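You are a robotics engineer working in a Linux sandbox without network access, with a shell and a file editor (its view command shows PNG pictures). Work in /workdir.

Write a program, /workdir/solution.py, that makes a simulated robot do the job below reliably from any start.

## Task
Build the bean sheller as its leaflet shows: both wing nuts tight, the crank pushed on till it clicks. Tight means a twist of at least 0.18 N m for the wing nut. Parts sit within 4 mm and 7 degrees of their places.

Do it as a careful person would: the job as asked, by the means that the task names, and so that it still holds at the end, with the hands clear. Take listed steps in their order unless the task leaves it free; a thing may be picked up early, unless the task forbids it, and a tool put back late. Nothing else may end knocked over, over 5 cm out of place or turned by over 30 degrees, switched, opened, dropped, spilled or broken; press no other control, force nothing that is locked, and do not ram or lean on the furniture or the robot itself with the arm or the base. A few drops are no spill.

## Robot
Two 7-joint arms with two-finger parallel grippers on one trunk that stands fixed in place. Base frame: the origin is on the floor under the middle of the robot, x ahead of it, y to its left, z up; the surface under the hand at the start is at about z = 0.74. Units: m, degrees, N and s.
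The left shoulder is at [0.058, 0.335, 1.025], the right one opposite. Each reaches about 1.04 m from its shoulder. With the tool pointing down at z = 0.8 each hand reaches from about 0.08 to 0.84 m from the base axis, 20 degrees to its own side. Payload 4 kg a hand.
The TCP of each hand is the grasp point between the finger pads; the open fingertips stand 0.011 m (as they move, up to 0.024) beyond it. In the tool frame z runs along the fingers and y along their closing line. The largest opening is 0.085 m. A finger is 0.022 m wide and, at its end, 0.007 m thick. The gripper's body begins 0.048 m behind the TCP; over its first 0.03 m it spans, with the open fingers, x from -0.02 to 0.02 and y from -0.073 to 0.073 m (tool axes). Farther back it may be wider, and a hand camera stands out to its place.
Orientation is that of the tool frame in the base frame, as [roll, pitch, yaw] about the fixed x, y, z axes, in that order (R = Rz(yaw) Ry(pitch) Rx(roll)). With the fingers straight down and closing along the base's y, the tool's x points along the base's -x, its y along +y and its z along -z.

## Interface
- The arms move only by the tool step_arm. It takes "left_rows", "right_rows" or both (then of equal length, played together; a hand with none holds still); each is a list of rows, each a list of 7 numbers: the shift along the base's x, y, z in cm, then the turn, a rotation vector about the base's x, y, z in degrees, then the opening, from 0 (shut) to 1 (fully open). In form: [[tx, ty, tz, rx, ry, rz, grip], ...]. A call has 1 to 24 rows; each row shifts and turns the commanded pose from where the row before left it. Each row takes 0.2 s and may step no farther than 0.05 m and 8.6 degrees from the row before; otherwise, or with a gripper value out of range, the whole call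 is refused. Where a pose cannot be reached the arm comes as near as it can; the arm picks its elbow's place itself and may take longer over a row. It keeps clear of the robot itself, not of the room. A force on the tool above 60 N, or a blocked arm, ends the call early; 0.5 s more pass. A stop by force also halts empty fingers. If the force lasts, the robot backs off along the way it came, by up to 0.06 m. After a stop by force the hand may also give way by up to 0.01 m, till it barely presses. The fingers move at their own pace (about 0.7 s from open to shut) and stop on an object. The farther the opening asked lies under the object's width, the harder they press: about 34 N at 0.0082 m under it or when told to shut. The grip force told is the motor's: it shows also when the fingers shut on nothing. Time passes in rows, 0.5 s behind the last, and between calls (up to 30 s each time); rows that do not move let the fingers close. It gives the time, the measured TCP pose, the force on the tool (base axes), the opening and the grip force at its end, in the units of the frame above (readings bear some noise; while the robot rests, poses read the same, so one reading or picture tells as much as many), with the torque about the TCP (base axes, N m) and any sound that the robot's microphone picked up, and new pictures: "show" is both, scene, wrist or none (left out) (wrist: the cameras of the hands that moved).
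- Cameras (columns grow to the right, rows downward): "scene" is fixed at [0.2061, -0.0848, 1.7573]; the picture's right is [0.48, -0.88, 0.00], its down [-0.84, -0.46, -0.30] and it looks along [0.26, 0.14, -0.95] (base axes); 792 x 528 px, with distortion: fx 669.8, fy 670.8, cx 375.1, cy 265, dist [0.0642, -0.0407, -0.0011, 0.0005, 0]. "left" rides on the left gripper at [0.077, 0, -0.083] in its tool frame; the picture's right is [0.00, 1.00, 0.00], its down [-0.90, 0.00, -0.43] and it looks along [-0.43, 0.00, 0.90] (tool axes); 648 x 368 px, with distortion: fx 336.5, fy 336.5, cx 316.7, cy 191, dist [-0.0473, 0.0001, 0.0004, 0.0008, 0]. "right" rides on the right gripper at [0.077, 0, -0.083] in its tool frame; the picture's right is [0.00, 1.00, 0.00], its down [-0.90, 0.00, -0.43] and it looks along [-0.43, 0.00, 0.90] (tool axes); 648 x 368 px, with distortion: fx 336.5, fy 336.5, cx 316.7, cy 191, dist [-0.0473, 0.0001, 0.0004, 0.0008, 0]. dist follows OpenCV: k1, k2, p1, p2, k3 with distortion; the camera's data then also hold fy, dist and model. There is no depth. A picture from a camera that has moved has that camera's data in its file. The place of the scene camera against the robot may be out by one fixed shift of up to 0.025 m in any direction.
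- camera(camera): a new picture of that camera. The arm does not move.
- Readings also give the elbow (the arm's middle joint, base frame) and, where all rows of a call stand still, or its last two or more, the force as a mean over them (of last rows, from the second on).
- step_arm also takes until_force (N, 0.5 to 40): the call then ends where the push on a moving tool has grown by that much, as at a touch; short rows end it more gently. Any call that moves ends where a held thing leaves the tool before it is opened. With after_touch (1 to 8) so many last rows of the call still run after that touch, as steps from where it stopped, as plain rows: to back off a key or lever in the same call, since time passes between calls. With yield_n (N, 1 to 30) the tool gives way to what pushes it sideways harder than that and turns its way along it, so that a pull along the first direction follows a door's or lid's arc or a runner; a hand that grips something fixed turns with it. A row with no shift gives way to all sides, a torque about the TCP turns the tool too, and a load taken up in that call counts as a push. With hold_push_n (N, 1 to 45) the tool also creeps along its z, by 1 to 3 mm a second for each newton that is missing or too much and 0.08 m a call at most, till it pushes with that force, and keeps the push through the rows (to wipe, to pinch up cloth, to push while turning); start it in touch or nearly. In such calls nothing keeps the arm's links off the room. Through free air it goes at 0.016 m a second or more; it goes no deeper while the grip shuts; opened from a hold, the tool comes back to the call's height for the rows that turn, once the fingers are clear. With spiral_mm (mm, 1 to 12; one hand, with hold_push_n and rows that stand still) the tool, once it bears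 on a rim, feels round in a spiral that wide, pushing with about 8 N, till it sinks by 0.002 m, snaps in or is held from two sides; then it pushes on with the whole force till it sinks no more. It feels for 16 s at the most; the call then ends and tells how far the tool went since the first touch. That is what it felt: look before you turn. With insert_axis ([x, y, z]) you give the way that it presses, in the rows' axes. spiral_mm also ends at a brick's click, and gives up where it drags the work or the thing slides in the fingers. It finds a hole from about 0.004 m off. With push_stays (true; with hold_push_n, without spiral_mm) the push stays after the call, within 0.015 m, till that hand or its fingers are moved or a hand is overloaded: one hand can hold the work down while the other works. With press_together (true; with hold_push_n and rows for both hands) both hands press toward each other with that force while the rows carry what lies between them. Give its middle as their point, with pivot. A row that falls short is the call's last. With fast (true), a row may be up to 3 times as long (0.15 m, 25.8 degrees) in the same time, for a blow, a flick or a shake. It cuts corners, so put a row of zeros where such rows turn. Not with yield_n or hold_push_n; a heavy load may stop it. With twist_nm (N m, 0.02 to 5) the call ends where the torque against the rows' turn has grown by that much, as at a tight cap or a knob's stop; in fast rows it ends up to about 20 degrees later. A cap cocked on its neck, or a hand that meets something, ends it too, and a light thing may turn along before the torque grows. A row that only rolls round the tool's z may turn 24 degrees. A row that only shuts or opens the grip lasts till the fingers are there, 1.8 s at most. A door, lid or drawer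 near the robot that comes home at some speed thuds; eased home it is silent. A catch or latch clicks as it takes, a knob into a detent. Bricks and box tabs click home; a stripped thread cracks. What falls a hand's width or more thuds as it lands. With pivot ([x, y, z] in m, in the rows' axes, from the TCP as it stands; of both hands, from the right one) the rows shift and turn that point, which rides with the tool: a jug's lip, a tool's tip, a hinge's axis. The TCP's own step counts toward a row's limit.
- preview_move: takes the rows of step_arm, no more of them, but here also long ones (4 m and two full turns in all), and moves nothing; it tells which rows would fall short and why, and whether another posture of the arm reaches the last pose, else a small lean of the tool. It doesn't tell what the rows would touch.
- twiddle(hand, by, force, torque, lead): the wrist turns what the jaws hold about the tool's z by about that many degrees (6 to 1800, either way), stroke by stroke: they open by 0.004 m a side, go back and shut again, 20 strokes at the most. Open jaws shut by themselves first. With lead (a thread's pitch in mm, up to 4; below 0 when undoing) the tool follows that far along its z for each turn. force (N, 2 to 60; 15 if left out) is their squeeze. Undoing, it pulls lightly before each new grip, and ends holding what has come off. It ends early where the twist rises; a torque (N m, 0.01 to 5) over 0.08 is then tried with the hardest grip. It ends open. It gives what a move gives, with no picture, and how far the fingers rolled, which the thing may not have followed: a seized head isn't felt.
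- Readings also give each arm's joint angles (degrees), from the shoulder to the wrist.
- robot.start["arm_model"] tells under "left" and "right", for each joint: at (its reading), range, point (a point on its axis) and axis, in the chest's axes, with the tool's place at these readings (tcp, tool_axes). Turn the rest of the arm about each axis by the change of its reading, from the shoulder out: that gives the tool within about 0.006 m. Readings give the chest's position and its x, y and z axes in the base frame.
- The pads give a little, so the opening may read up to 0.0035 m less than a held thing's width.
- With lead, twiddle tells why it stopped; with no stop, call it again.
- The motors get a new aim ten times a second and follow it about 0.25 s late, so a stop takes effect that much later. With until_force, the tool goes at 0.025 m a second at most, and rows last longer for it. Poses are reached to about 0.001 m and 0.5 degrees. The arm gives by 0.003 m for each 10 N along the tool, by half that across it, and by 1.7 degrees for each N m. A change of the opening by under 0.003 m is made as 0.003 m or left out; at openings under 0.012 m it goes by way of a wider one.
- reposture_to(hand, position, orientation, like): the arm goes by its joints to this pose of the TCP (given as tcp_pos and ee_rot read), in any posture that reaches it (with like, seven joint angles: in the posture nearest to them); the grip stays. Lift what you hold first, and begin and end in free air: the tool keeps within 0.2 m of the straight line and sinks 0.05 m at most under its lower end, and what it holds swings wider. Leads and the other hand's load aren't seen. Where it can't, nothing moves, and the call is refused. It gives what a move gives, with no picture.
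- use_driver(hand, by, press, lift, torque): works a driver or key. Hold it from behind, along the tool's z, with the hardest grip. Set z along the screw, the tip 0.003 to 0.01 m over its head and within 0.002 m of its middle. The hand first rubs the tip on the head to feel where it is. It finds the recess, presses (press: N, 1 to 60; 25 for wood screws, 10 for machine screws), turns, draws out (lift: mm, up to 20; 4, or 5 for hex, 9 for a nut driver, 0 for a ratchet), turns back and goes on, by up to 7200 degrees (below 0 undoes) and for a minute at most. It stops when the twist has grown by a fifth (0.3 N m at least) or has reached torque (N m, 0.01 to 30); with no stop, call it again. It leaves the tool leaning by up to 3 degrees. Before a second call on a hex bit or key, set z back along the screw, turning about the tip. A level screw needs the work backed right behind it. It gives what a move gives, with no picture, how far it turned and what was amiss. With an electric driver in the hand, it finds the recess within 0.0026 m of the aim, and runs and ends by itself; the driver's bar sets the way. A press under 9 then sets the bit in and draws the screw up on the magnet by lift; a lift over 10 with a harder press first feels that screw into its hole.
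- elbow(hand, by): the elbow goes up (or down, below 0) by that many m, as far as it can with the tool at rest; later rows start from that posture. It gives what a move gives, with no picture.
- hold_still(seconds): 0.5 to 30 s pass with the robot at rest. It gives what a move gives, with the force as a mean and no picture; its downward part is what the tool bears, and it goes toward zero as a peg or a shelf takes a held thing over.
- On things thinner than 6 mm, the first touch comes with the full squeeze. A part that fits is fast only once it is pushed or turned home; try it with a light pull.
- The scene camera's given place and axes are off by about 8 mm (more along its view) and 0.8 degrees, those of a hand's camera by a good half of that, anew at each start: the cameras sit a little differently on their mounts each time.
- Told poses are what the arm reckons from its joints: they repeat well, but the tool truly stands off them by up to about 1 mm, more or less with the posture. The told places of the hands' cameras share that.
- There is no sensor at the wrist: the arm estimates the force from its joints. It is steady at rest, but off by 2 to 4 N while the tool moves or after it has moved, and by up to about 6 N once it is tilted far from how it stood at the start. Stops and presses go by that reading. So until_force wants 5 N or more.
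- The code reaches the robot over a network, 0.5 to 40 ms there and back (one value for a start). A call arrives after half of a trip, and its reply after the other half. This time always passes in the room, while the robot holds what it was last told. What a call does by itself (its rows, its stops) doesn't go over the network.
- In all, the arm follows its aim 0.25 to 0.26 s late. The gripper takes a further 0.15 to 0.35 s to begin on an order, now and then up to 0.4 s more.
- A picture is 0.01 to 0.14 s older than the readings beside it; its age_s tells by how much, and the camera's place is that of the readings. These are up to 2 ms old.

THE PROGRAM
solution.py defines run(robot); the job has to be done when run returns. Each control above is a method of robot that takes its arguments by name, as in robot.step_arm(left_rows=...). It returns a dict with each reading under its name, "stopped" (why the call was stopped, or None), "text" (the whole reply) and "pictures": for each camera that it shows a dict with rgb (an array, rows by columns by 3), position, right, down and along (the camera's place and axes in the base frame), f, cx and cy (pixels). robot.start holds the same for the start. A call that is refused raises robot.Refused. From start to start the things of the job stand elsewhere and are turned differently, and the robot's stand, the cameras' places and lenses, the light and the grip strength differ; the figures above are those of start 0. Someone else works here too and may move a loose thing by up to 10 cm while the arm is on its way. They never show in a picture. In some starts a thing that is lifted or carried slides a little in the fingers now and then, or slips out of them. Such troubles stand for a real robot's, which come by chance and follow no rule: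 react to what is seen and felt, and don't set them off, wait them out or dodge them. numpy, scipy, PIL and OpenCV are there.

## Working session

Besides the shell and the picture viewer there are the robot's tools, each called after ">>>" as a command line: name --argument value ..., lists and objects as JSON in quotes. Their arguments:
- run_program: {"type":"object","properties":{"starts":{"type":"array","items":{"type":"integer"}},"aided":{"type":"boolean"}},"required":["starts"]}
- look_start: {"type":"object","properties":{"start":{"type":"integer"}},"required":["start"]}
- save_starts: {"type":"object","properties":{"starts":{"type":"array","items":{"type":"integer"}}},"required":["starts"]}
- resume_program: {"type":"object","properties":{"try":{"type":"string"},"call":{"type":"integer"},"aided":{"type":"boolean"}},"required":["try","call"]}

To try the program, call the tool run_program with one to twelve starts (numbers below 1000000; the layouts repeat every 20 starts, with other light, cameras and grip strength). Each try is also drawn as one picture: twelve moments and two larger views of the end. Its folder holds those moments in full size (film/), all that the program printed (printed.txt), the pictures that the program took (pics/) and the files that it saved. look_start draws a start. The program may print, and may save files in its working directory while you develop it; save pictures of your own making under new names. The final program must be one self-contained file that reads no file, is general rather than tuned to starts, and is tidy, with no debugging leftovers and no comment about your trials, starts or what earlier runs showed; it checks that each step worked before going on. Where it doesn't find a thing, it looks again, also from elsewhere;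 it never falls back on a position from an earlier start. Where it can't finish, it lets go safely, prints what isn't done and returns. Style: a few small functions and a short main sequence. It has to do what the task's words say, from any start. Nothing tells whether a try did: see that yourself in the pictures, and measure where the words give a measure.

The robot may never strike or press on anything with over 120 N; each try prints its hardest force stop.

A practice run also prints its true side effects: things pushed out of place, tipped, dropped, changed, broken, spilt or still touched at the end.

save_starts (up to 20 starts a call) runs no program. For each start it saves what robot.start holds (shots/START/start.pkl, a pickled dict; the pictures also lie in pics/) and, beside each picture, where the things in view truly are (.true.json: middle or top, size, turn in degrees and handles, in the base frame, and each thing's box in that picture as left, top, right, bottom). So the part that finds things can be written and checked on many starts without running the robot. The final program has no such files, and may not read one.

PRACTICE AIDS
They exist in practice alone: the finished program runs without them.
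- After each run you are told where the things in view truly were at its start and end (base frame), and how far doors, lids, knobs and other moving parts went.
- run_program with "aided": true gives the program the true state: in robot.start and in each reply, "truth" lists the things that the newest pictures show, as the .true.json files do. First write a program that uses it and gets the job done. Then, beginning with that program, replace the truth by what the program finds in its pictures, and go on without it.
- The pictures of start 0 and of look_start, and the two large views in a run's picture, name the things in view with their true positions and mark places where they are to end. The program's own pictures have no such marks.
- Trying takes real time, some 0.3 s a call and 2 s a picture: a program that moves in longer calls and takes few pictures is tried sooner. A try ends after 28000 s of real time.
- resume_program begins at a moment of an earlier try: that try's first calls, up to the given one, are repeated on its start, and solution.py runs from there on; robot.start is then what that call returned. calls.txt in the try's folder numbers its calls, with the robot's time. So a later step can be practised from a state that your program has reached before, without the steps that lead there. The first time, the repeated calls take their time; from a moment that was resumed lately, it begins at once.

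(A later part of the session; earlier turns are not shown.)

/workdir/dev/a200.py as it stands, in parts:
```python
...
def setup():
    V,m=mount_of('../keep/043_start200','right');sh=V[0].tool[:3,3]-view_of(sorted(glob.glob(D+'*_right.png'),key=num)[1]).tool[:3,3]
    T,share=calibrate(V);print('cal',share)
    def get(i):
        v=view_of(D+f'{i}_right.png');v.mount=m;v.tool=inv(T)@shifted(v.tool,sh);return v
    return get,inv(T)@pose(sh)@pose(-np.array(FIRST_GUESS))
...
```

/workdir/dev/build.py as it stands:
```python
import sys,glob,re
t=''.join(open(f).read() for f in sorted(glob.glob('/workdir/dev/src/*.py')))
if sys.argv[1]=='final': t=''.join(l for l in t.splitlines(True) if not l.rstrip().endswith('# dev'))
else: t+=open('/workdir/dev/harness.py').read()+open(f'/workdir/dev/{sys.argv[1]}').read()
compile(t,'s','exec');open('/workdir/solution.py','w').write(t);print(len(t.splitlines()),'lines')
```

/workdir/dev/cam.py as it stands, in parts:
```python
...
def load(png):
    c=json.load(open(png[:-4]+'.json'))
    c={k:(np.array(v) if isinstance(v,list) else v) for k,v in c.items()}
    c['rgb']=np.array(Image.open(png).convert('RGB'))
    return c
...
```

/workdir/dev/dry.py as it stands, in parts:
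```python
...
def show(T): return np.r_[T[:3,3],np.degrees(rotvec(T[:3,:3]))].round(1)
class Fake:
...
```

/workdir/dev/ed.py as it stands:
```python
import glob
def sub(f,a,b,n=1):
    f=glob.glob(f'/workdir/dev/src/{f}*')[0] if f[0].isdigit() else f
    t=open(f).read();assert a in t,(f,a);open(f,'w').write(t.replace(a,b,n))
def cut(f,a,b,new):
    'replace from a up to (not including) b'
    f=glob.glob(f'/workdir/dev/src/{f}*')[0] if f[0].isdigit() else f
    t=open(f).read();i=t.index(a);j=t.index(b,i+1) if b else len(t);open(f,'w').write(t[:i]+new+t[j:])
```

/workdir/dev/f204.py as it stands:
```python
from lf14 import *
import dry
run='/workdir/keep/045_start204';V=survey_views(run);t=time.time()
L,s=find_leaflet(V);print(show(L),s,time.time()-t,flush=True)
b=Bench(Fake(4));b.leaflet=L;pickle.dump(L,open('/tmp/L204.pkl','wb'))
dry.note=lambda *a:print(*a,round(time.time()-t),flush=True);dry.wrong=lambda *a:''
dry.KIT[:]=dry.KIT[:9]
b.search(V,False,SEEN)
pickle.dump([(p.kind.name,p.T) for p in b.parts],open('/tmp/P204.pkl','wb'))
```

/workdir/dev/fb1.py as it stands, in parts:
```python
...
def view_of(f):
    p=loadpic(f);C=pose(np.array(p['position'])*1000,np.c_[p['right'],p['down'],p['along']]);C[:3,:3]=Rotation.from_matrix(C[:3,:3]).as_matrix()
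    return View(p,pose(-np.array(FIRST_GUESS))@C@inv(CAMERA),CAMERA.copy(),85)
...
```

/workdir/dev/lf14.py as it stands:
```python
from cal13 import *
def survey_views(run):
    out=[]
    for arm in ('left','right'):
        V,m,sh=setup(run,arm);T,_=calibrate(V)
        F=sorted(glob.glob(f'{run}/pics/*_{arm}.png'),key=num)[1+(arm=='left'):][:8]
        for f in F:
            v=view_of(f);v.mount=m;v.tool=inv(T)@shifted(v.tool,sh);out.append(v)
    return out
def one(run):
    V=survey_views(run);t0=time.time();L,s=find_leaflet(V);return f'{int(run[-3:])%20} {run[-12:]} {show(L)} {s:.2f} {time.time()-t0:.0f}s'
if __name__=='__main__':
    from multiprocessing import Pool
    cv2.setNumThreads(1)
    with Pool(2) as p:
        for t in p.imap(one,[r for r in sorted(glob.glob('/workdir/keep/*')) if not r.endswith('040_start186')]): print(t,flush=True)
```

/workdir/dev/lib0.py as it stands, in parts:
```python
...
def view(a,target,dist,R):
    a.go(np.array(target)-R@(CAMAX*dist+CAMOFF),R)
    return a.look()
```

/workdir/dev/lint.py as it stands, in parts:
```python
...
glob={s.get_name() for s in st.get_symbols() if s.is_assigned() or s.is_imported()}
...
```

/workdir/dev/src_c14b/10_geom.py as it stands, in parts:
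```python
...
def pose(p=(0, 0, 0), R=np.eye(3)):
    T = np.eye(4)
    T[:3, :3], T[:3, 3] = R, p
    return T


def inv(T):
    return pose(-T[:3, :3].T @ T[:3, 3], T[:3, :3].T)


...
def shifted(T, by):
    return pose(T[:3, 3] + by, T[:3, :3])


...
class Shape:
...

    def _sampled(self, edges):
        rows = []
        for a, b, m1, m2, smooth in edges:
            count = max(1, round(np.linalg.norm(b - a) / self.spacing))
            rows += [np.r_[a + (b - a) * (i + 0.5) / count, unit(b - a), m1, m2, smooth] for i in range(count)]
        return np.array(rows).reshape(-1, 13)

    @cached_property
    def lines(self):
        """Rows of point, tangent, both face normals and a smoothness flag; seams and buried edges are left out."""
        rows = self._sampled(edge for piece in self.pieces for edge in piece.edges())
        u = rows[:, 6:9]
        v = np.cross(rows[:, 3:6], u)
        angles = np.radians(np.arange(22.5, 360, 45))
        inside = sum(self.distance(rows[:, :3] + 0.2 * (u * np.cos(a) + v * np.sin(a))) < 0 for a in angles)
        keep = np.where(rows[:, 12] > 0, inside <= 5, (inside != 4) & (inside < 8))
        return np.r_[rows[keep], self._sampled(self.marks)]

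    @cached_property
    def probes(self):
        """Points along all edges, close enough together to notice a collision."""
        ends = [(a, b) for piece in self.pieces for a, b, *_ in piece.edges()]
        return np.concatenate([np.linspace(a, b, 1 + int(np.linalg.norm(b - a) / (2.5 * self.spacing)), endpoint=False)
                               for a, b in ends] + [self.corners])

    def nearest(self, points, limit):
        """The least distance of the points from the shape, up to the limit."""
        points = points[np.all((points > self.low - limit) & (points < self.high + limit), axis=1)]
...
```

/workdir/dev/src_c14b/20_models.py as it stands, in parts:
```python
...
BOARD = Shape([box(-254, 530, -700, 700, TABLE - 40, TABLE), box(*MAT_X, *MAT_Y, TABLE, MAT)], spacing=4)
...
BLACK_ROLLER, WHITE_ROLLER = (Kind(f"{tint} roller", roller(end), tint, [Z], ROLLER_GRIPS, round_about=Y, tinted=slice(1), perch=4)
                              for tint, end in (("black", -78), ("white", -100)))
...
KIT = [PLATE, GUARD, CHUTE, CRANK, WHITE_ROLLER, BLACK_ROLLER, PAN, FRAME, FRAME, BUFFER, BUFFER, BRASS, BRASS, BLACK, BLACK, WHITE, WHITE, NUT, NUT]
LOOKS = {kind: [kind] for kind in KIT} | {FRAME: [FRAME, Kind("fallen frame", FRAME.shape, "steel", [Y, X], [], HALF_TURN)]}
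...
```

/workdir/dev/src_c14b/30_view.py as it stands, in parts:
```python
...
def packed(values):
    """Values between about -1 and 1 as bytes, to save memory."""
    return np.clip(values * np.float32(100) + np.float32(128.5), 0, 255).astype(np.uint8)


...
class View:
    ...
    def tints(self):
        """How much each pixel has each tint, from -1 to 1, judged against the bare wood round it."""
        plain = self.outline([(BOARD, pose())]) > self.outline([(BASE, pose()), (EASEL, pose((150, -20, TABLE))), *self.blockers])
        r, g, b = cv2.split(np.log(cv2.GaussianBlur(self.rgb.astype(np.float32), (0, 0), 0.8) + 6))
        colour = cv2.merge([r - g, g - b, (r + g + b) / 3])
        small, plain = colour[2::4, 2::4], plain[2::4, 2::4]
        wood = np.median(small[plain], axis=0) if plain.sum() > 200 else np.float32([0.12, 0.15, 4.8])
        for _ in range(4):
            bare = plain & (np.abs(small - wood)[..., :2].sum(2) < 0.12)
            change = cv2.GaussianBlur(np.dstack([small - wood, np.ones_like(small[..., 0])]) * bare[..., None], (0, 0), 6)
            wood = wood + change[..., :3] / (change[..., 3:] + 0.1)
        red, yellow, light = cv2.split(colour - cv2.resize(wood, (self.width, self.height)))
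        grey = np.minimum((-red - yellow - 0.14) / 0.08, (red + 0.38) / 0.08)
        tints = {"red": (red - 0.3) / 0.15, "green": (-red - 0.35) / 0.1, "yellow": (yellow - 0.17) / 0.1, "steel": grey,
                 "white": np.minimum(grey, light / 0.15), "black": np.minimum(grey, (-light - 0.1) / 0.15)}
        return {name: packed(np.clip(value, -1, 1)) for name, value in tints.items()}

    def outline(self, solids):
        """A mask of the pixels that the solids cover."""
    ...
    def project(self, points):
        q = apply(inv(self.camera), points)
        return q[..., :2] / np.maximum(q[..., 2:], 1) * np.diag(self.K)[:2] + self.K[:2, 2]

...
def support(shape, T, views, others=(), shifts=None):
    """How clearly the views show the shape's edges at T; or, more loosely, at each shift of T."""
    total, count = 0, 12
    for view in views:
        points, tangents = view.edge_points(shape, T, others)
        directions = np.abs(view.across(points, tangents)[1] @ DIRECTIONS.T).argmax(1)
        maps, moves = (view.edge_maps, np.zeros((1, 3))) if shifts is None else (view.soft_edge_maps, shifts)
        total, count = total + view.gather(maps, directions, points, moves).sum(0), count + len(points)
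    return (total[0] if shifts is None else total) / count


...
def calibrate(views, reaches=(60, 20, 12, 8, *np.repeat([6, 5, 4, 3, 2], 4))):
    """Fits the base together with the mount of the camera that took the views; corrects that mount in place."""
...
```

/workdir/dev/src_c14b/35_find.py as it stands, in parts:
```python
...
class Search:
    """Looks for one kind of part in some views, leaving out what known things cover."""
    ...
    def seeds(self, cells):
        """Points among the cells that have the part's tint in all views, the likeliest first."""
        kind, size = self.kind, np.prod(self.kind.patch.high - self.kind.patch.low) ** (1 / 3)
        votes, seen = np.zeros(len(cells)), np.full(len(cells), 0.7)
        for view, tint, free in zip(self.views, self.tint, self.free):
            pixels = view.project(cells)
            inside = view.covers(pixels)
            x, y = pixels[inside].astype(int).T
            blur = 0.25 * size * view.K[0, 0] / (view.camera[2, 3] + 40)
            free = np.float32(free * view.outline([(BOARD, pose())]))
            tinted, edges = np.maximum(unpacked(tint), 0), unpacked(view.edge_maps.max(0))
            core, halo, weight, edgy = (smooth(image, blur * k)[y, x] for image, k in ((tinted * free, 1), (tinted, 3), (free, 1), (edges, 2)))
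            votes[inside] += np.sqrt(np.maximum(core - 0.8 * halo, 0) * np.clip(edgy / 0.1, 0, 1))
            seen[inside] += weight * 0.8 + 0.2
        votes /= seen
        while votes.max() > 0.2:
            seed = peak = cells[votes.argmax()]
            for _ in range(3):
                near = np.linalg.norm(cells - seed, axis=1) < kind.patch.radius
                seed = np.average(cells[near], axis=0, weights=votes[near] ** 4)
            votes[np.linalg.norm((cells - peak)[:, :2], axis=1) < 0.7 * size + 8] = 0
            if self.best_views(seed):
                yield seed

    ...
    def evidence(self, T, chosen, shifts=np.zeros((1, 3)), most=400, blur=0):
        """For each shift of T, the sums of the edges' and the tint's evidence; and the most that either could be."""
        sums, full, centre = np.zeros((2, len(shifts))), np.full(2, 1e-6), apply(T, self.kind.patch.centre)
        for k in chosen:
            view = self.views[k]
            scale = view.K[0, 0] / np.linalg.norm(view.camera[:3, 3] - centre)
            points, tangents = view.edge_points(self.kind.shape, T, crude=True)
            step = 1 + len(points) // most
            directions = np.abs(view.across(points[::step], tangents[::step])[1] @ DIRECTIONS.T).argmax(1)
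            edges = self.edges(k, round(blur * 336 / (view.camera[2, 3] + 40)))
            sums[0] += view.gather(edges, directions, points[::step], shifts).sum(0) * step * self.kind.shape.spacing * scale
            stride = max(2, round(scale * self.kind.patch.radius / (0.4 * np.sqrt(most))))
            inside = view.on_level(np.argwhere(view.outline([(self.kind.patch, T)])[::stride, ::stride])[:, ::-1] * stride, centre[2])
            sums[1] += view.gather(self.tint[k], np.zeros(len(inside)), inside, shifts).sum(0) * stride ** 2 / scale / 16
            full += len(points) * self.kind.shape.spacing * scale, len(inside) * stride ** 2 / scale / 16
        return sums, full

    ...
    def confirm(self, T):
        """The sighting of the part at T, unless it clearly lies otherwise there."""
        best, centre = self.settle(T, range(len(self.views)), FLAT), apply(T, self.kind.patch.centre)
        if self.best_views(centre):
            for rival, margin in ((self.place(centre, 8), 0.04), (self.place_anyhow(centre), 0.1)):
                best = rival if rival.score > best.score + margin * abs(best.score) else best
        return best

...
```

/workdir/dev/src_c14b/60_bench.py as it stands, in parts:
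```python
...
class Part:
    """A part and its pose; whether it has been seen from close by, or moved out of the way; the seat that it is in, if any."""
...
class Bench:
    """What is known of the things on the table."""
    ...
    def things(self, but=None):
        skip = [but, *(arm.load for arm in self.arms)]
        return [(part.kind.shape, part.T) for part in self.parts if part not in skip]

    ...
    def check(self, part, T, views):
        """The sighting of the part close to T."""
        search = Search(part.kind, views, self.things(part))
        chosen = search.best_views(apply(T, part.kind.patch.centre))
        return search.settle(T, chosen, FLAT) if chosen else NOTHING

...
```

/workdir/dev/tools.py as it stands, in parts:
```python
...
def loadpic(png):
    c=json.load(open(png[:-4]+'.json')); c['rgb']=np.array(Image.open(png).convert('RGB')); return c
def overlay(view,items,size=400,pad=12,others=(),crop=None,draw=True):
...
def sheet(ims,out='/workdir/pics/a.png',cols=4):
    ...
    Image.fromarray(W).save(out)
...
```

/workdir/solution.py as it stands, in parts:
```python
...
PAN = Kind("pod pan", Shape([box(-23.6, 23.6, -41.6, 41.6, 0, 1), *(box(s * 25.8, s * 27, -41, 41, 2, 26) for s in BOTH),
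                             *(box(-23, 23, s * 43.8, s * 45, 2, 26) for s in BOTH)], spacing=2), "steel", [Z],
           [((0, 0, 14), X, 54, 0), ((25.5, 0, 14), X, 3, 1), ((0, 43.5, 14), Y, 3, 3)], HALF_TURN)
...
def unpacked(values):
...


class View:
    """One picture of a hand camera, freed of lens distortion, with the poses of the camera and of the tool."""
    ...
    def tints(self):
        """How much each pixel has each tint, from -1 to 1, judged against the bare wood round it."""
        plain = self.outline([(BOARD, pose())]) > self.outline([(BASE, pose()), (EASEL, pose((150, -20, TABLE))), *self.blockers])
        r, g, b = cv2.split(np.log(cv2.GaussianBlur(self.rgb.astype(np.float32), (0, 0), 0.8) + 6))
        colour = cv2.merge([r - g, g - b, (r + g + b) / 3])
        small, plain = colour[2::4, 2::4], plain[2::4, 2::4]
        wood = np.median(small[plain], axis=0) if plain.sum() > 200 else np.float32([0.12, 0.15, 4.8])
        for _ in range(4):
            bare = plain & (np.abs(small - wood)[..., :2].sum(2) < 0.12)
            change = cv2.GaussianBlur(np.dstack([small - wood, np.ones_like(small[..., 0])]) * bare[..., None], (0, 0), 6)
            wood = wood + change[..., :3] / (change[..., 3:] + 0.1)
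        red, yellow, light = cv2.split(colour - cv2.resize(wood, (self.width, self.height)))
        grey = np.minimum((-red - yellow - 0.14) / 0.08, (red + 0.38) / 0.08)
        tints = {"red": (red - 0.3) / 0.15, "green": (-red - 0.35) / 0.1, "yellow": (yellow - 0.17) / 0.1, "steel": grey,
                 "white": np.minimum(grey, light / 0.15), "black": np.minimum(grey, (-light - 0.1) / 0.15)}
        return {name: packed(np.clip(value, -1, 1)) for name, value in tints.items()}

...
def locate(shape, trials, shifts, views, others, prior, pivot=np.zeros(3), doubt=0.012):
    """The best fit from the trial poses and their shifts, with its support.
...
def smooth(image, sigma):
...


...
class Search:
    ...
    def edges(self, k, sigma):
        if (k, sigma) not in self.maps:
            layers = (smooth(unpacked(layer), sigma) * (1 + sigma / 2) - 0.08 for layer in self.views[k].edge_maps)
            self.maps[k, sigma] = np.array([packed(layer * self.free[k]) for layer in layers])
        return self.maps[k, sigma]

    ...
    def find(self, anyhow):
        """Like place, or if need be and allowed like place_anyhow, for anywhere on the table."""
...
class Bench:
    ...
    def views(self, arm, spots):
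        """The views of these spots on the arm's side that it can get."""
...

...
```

View /tmp/a.png

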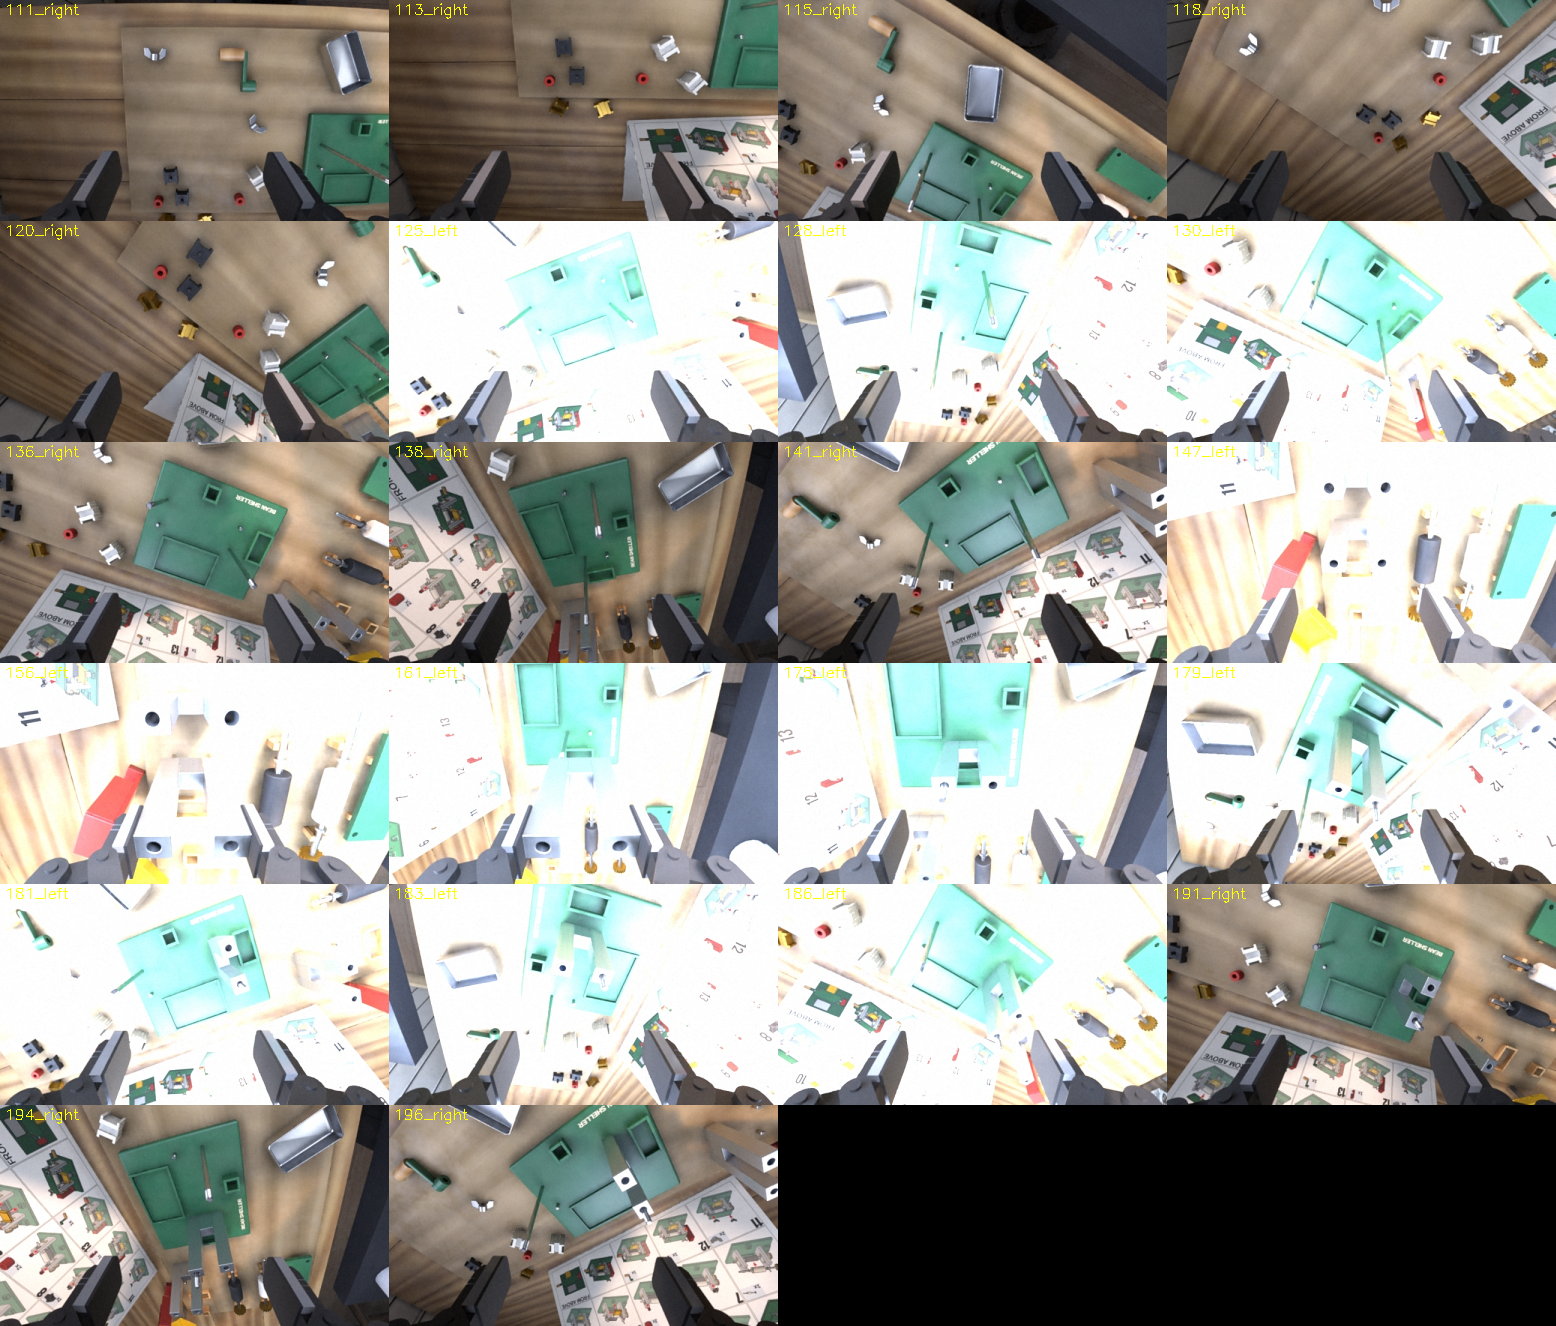

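```bash
cd /workdir/dev; python3 - <<'E'
from ed import *
sub('30','''    @cached_property
    def contrast(self):''','''    @cached_property
    def glare(self):
        """If the picture is overexposed, a mask of the pixels that are blank for it."""
        blank = cv2.erode(np.uint8(self.rgb.min(2) > 238), np.ones((3, 3), np.uint8))
        return blank if blank.mean() > 0.15 else 0 * blank

    def legible(self, points):
        """How many of the points could show in the picture; those in the glare count for little."""
        x, y = self.project(points).astype(int).T
        return len(points) - 0.75 * self.glare[y, x].sum()

    @cached_property
    def contrast(self):''')
sub('30','count + len(points)','count + view.legible(points)')
sub('30','''packed(np.clip(value, -1, 1)) for name''','''packed(np.clip(value, -1, 1) * (1 - self.glare)) for name''')
sub('35','''            full += len(points) * self''','''            full += view.legible(points) * self''')
sub('35','''np.float32(free * view.outline([(BOARD, pose())]))''','''np.float32(free * view.outline([(BOARD, pose())]) * (1 - view.glare))''')
E
cat > g204.py <<'E'
from lf14 import *
import dry
run='/workdir/keep/045_start204';K={k.name:k for k in KIT}
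V,m,sh=setup(run,'left');T0,_=calibrate(V)
def get(i):
    v=view_of(f'{run}/pics/{i:03d}_left.png');v.mount=m;v.tool=inv(T0)@shifted(v.tool,sh);return v
b=Bench(Fake(4));b.leaflet=pickle.load(open('/tmp/L204.pkl','rb'));b.parts=[Part(K[n],T) for n,T in pickle.load(open('/tmp/P204a.pkl','rb'))]
b.parts.append(Part(WHITE_ROLLER,pose((-95.5,294.5,6))));ims=[]
for p,sets in ((b.parts[-3],[(56,59),(147,)]),(b.parts[-2],[(62,65),(147,)]),(b.parts[-1],[(17,),(147,),(24,),(156,)])):
    for s in sets:
        W=[get(i) for i in s];r=b.check(p,shifted(p.T,X+Y),W);print(p.kind.name,s,r.agreement,r.T is not None and show(r.T),support(p.kind.shape,r.T,W),flush=True);ims.append(overlay(W[0],[(p.kind.shape,r.T)],380))
        if len(s)>1:
            r=max((Search(look, W, b.things(p)).confirm(p.T) for look in LOOKS[p.kind]), key=lambda s: s.agreement);print('   study',r.agreement,show(r.T),flush=True)
sheet(ims,'/tmp/a.png',4)
E
cp /tmp/P204.pkl /tmp/P204a.pkl; (timeout 150 python3 f204.py > /tmp/f.txt 2>&1 &); timeout 140 python3 g204.py; sleep 15; cat /tmp/f.txt; python3 - <<'E'
import glob,cv2,numpy as np
F=glob.glob('/workdir/shots/*/pics/*t.png');print(len(F),[(f,s) for f in F if (s:=round(cv2.erode(np.uint8(cv2.imread(f).min(2)>238),np.ones((3,3))).mean(),2))>0.05])
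E
```

```text
side frame (56, 59) 0.2149549839446224 [ 68.9 249.7 -12.9   0.3   0.3   0.1] 0.37447295317778717
   study 0.2211018049578304 [ 68.8 249.  -12.9  -0.1   0.3  -0.1]
side frame (147,) 0.2752337038854331 [ 68.2 250.2 -13.8   0.4   0.5  -0.1] 0.3680145597197319
side frame (62, 65) 0.12887201703838286 [ 68.6 189.1 -13.9  -0.2   0.6  -0.9] 0.29310989191874076
   study 0.15984729192483055 [ 68.8 188.3 -12.7  -0.3   0.3  -1.7]
side frame (147,) 0.15360897866721498 [ 68.4 190.1 -14.1  -0.2   0.7   2.6] 0.2888771369561179
white roller (17,) 0.22362726266005922 [-95.2 293.2   6.    0.   -0.    0.3] 0.3254916557354476
white roller (147,) 0.12408309005306728 [-97.7 295.    6.    0.2   0.   -0. ] 0.2794170294107343
white roller (24,) 0.2167402054776601 [-95.4 295.3   5.8  -0.5  -0.    0.7] 0.3222979552093476
white roller (156,) 0.054518245766251375 [-96.6 294.7   6.    0.2  -0.    0.1] 0.18537382321937063
[160.8  -2.2 -25.3  -0.1  -0.5   2.3] 0.3863925199801981 7.0382983684539795
found top plate [-170.3  293.3   -4.8   -1.    -0.1    0. ] 0.45109565772857796  9
found gear guard [ 147.   285.3  -25.7   -1.1    2.3 -119.7] 0.23476790285971627  16
found feed chute [ 144.4  400.4  -24.2    2.7    3.5 -146.1] 0.22150592083885035  21
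found crank [-120.1 -185.2   -4.2    0.2    0.3   -0.2] 0.348078599266455  23
found white roller [-95.7 293.4   6.5   0.2   0.    0.2] 0.1988868213725242  42
found black roller [-25.9 293.9   5.8   0.    0.    0.3] 0.2415291638106601  51
found pod pan [-159.8  -39.6  -13.6    0.7    0.2  116. ] 0.25970091404988277  53
80 []
```

View /tmp/a.png

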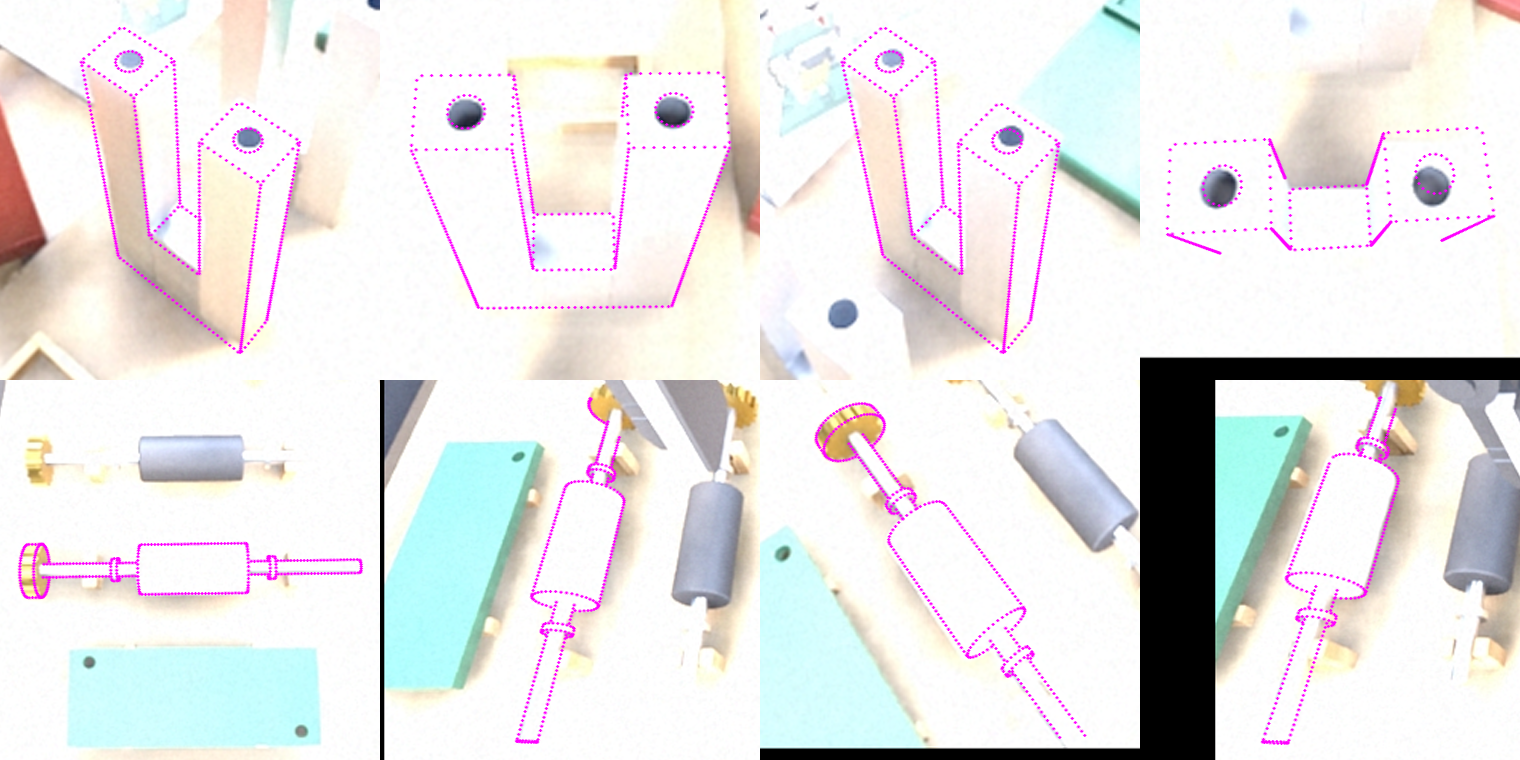

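```bash
cd /workdir/dev; cat /tmp/f.txt | tail -3; python3 - <<'E'
from ed import *
sub('30','''packed(np.clip(value, -1, 1) * (1 - self.glare)) for name''','''packed(np.clip(value, -1, 1)) for name''')
sub('30','''(red + 0.38) / 0.08)
''','''(red + 0.38) / 0.08) * (1 - self.glare)
''')
sub('35','''            layers = (smooth(unpacked(layer), sigma) * (1 + sigma / 2) - 0.08 for layer in self.views[k].edge_maps)''',
'''            lack = np.float32(0.08) * (1 - self.views[k].glare)
            layers = (smooth(unpacked(layer), sigma) * (1 + sigma / 2) - lack for layer in self.views[k].edge_maps)''')
sub('f204.py','dry.KIT[:]=dry.KIT[:9]','')
E
cat > h204.py <<'E'
import importlib.util,sys
from tools import *
def load(f):
    s=importlib.util.spec_from_file_location('m'+str(len(f)),f);m=importlib.util.module_from_spec(s);s.loader.exec_module(m);return m
import a200
get,F=a200.setup()
for f in ('/workdir/dev/final_v5.py','/workdir/solution.py'):
    M=load(f);V=[]
    for i in (678,684,688):
        v=get(i);V.append(M.View(loadpic(a200.D+f'{i}_right.png'),v.tool,v.mount,85))
    t=time.time();s=M.Search(M.PAN,V,[(M.BASE,M.pose())]).find(False);print(repr(s.score),repr(s.agreement),repr(M.support(M.PAN.shape,s.T,V)),M.support(M.PAN.shape,M.pose((0,900,0)),V),M.locate(M.PAN.shape,[s.T],M.PLAY,V,[],M.FLAT)[1],M.support(M.PAN.shape,M.pose((0,900,0)),V,shifts=M.PLAY).shape,time.time()-t)
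E
python3 build.py final; python3 lint.py; awk 'length>150' ../solution.py
(timeout 200 python3 f204.py > /tmp/f.txt 2>&1 &); timeout 100 python3 g204.py; timeout 60 python3 h204.py; for i in $(seq 150); do pgrep -f f204.py >/dev/null || break; sleep 1; done; cat /tmp/f.txt
```

```text
found white roller [-95.7 293.4   6.5   0.2   0.    0.2] 0.1988868213725242  42
found black roller [-25.9 293.9   5.8   0.    0.    0.3] 0.2415291638106601  51
found pod pan [-159.8  -39.6  -13.6    0.7    0.2  116. ] 0.25970091404988277  53
2085 lines
unused global run
side frame (56, 59) 0.238986080349029 [ 68.9 249.7 -12.9   0.3   0.3   0.1] 0.37447295317778717
   study 0.24315577084432993 [ 68.8 249.  -12.9  -0.1   0.3  -0.1]
side frame (147,) 0.34159560160899993 [ 68.2 250.2 -13.8   0.4   0.5  -0.1] 0.3680145597197319
side frame (62, 65) 0.2205046069299441 [ 68.6 189.1 -13.9  -0.2   0.6  -0.9] 0.29310989191874076
   study 0.2664786909629823 [ 68.4 188.  -12.4  -0.5   0.4  -0.4]
side frame (147,) 0.267572311460207 [ 68.4 190.1 -14.1  -0.2   0.7   2.6] 0.2888771369561179
white roller (17,) 0.2693680389570745 [-95.2 293.2   6.    0.   -0.    0.3] 0.3254916557354476
white roller (147,) 0.16408307671773914 [-97.7 295.    6.    0.2   0.   -0. ] 0.2794170294107343
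white roller (24,) 0.26997716857655213 [-95.4 295.3   5.8  -0.5  -0.    0.7] 0.3222979552093476
white roller (156,) 0.08771956723607574 [-96.6 294.7   6.    0.2  -0.    0.1] 0.18537382321937063
cal 0.5393005678657616
np.float64(957.771645530764) np.float64(0.2811810237254204) np.float32(0.32577777) 0.0 0.3418781 (16,) 1.2381396293640137
np.float64(957.771645530764) np.float64(0.2811810237254204) np.float64(0.32577776668047664) 0.0 0.3418780926105145 (16,) 1.6169233322143555
[160.8  -2.2 -25.3  -0.1  -0.5   2.3] 0.3863925199801981 9.970318078994751
found top plate [-170.3  293.3   -4.8   -1.    -0.1    0. ] 0.4530802207945327  12
found gear guard [ 147.   285.3  -25.7   -1.1    2.3 -119.7] 0.23807463210955365  22
found feed chute [ 144.4  400.4  -24.2    2.7    3.5 -146.1] 0.22037757772621863  30
found crank [-120.1 -185.2   -4.2    0.2    0.3   -0.2] 0.34812780266138504  34
found white roller [-95.7 293.4   6.5   0.2   0.    0.2] 0.2511154545063872  53
found black roller [-25.9 293.9   5.8   0.    0.    0.3] 0.25799824056737536  66
found pod pan [-159.8  -39.6  -13.6    0.7    0.2  116. ] 0.27773762006121117  68
found side frame [ 70.3 190.5 -14.    0.1  -0.1  -0.3] 0.21200904471084353  96
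found side frame [ 70.2 250.  -13.7  -0.4  -0.3 178.1] 0.25424881791495896  133
found red buffer [  88.3 -198.6  -14.8    0.7    0.4 -180. ] 0.520257457092925  134
found red buffer [  92.7 -349.   -14.2   -0.6    0.2  180. ] 0.5272330545414912  135
found brass bearing [ 143.1 -257.9  -26.4   -0.4   -0.8  112.9] 0.24939922118510996  137
found brass bearing [ 137.  -335.7  -16.1   22.6    6.9  148.3] 0.24660240681862164  139
found black bearing [  40.8 -324.9  -13.8    0.3   -0.1    5.6] 0.2845888126963943  141
found black bearing [  85.1 -304.9  -14.     0.1   -0.1    0.3] 0.27833771491271786  143
found white bearing [  40.1 -171.8  -14.4    0.3   -0.2   34.2] 0.287287253764422  144
found white bearing [  91.1 -119.6  -14.2    0.2   -0.6   49.8] 0.2512301723196602  146
found wing nut [ -46.8 -183.9   -6.7   39.3 -103.1 -102.8] 0.30426355844250297  147
found wing nut [-160.7 -348.4   -6.6   67.7  -71.4  -71.3] 0.3549205824756784  149
```

```bash
cd /workdir/dev; python3 - <<'E'
from ed import *
sub('35','''np.float32(free * view.outline([(BOARD, pose())]) * (1 - view.glare))''','''np.float32(free * view.outline([(BOARD, pose())]))''')
E
timeout 130 python3 f204.py | head -11
```

```text
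[160.8  -2.2 -25.3  -0.1  -0.5   2.3] 0.3863925199801981 7.744237661361694
found top plate [-170.4  293.3   -4.7   -1.1   -0.    -0. ] 0.45300763223574997  10
found gear guard [ 150.4  283.6  -25.7   -0.2    0.7 -116.2] 0.26503275606302745  16
found feed chute [136.  398.2 -26.3  -0.1   0.5 -56.8] 0.3387016897999641  28
found crank [-120.1 -185.2   -4.2    0.2    0.3   -0.2] 0.34805589710114443  30
found white roller [-96.  293.1   6.6   0.2   0.    0.2] 0.2511936779020898  46
found black roller [-25.8 294.1   6.   -0.1  -0.    0.2] 0.2585627399922468  56
found pod pan [-158.9  -39.2  -13.8    0.4    0.   116.4] 0.27770774851379537  58
found side frame [ 70.  249.6 -13.7   0.1  -0.2  -2. ] 0.2840360957655944  72
found side frame [ 69.5 190.1 -13.8   0.1   0.2   0.1] 0.2795537844346872  86
found red buffer [  88.3 -198.6  -14.8    0.7    0.4 -180. ] 0.5207022880520092  87
Traceback (most recent call last):
  File "/workdir/dev/f204.py", line 8, in <module>
    b.search(V,False,SEEN)
    ~~~~~~~~^^^^^^^^^^^^^^
  File "/workdir/dev/src/60_bench.py", line 128, in search
    note("found", kind.name, show(self.parts[-1].T), best.agreement, wrong(self.parts[-1], best.T))  # dev
    ~~~~^^^^^^^^^^^^^^^^^^^^^^^^^^^^^^^^^^^^^^^^^^^^^^^^^^^^^^^^^^^^^^^^^^^^^^^^^^^^^^^^^^^^^^^^^^^
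  File "/workdir/dev/f204.py", line 6, in <lambda>
    dry.note=lambda *a:print(*a,round(time.time()-t),flush=True);dry.wrong=lambda *a:''
                       ~~~~~^^^^^^^^^^^^^^^^^^^^^^^^^^^^^^^^^^^^
BrokenPipeError: [Errno 32] Broken pipe
Exception ignored on flushing sys.stdout:
BrokenPipeError: [Errno 32] Broken pipe
```

View /workdir/runs/045_start201/film.png

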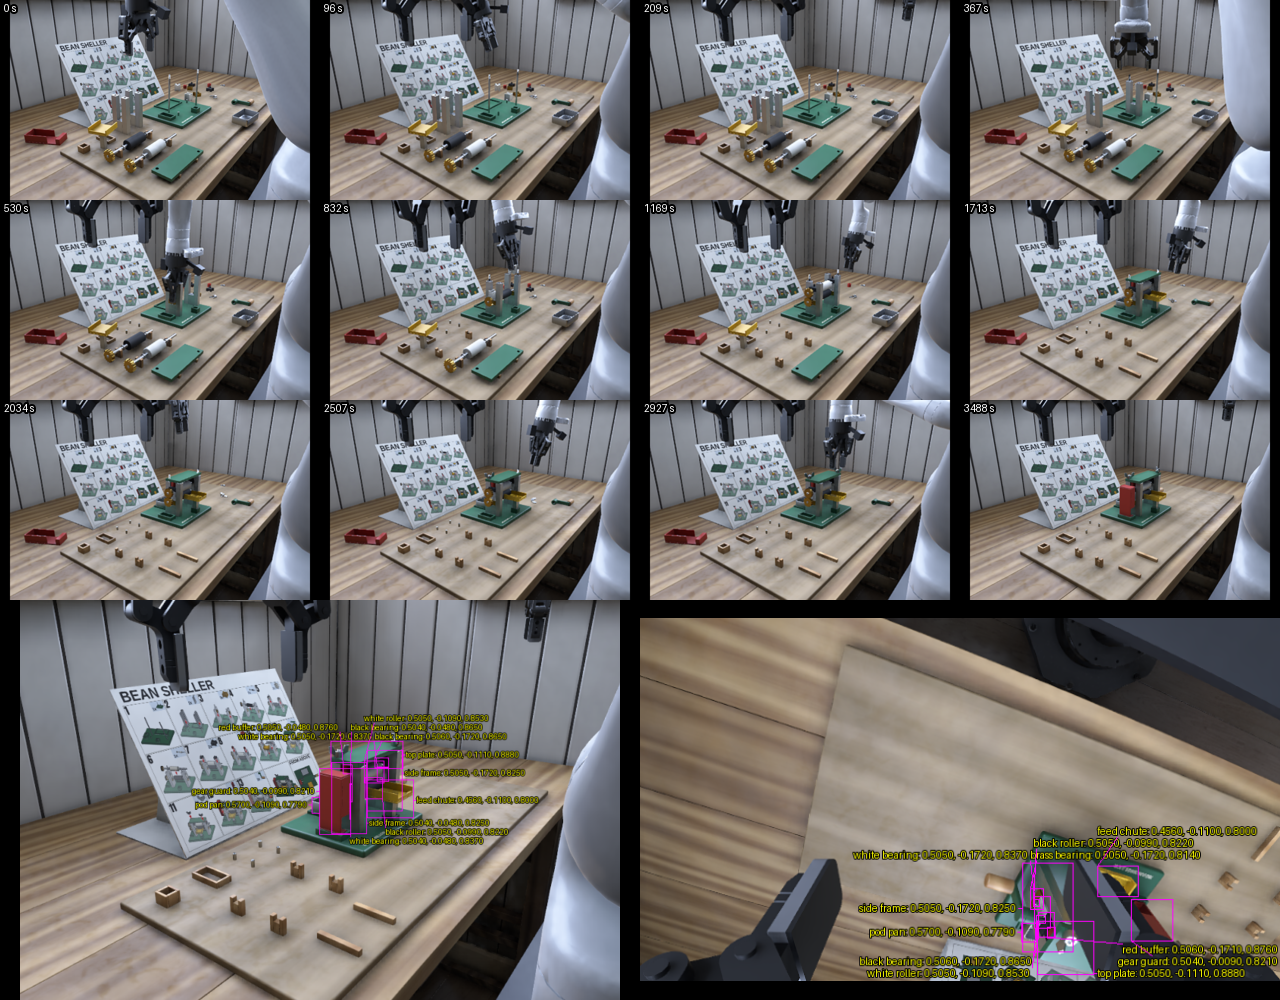

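View /workdir/runs/045_start203/film.png

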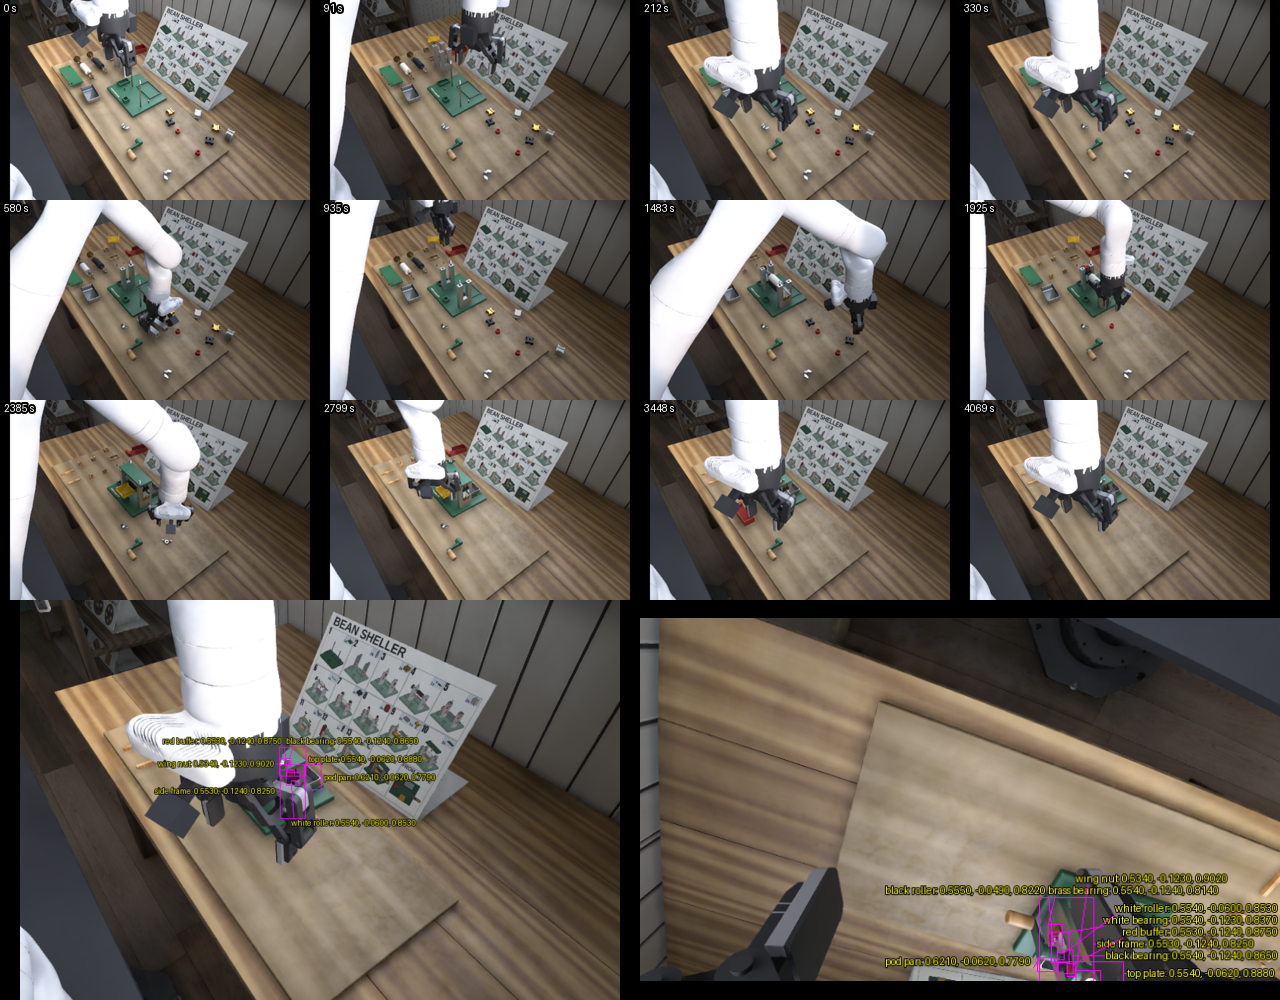

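```bash
cd /workdir/dev; python3 build.py final; python3 lint.py; awk 'length>150' ../solution.py; cp ../solution.py final_v6.py; cp -r src src_c14c; diff final_v5.py final_v6.py; free -m; cat /sys/fs/cgroup/memory.max /sys/fs/cgroup/memory.peak 2>/dev/null; tail -5 mem0.txt; df -h /workdir | tail -1; python3 - <<'E'
import glob,cv2,numpy as np
num=lambda f:int(f.split('/')[-1].split('_')[0])
ims=[]
for r in ('045_start201','045_start203','043_start211','043_start209'):
    f=sorted(glob.glob(f'/workdir/runs/{r}/pics/*t.png'),key=num)[-1];ims.append(cv2.putText(cv2.imread(f),r,(4,18),0,0.6,(0,255,255),2))
cv2.imwrite('/tmp/a.png',np.vstack([np.hstack(ims[:2]),np.hstack(ims[2:])]))
E
timeout 60 python3 h204.py; pgrep -fa python
```

```text
2085 lines
unused global run
391a392,402
>     def glare(self):
>         """If the picture is overexposed, a mask of the pixels that are blank for it."""
>         blank = cv2.erode(np.uint8(self.rgb.min(2) > 238), np.ones((3, 3), np.uint8))
>         return blank if blank.mean() > 0.15 else 0 * blank
> 
>     def legible(self, points):
>         """How many of the points could show in the picture; those in the glare count for little."""
>         x, y = self.project(points).astype(int).T
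>         return len(points) - 0.75 * self.glare[y, x].sum()
> 
>     @cached_property
425c436
<         grey = np.minimum((-red - yellow - 0.14) / 0.08, (red + 0.38) / 0.08)
---
>         grey = np.minimum((-red - yellow - 0.14) / 0.08, (red + 0.38) / 0.08) * (1 - self.glare)
557c568
<         total, count = total + view.gather(maps, directions, points, moves).sum(0), count + len(points)
---
>         total, count = total + view.gather(maps, directions, points, moves).sum(0), count + view.legible(points)
683c694,695
<             layers = (smooth(unpacked(layer), sigma) * (1 + sigma / 2) - 0.08 for layer in self.views[k].edge_maps)
---
>             lack = np.float32(0.08) * (1 - self.views[k].glare)
>             layers = (smooth(unpacked(layer), sigma) * (1 + sigma / 2) - lack for layer in self.views[k].edge_maps)
732c744
<             full += len(points) * self.kind.shape.spacing * scale, len(inside) * stride ** 2 / scale / 16
---
>             full += view.legible(points) * self.kind.shape.spacing * scale, len(inside) * stride ** 2 / scale / 16
               total        used        free      shared  buff/cache   available
Mem:            3984         393        3363          13         495        3591
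Swap:              0           0           0
wing nut [-168.7 -107.2   -7.4   42.8  100.7  100.1] [np.float64(0.0), np.float64(323.9)]
wing nut [ -76.9 -417.6  -19.3   85.6   58.3   91.7] [np.float64(323.9), np.float64(0.0)]
review                       now 514 peak 608 MB  cpu 139.2
freed                        now 482 peak 608 MB  cpu 139.2
planned                      now 523 peak 608 MB  cpu 394.2
/dev/vda        252G  6.6G   75G   9% /
cal 0.5393005678657616
np.float64(957.771645530764) np.float64(0.2811810237254204) np.float32(0.32577777) 0.0 0.3418781 (16,) 1.5107598304748535
np.float64(957.771645530764) np.float64(0.2811810237254204) np.float64(0.32577776668047664) 0.0 0.3418780926105145 (16,) 1.599196434020996
```

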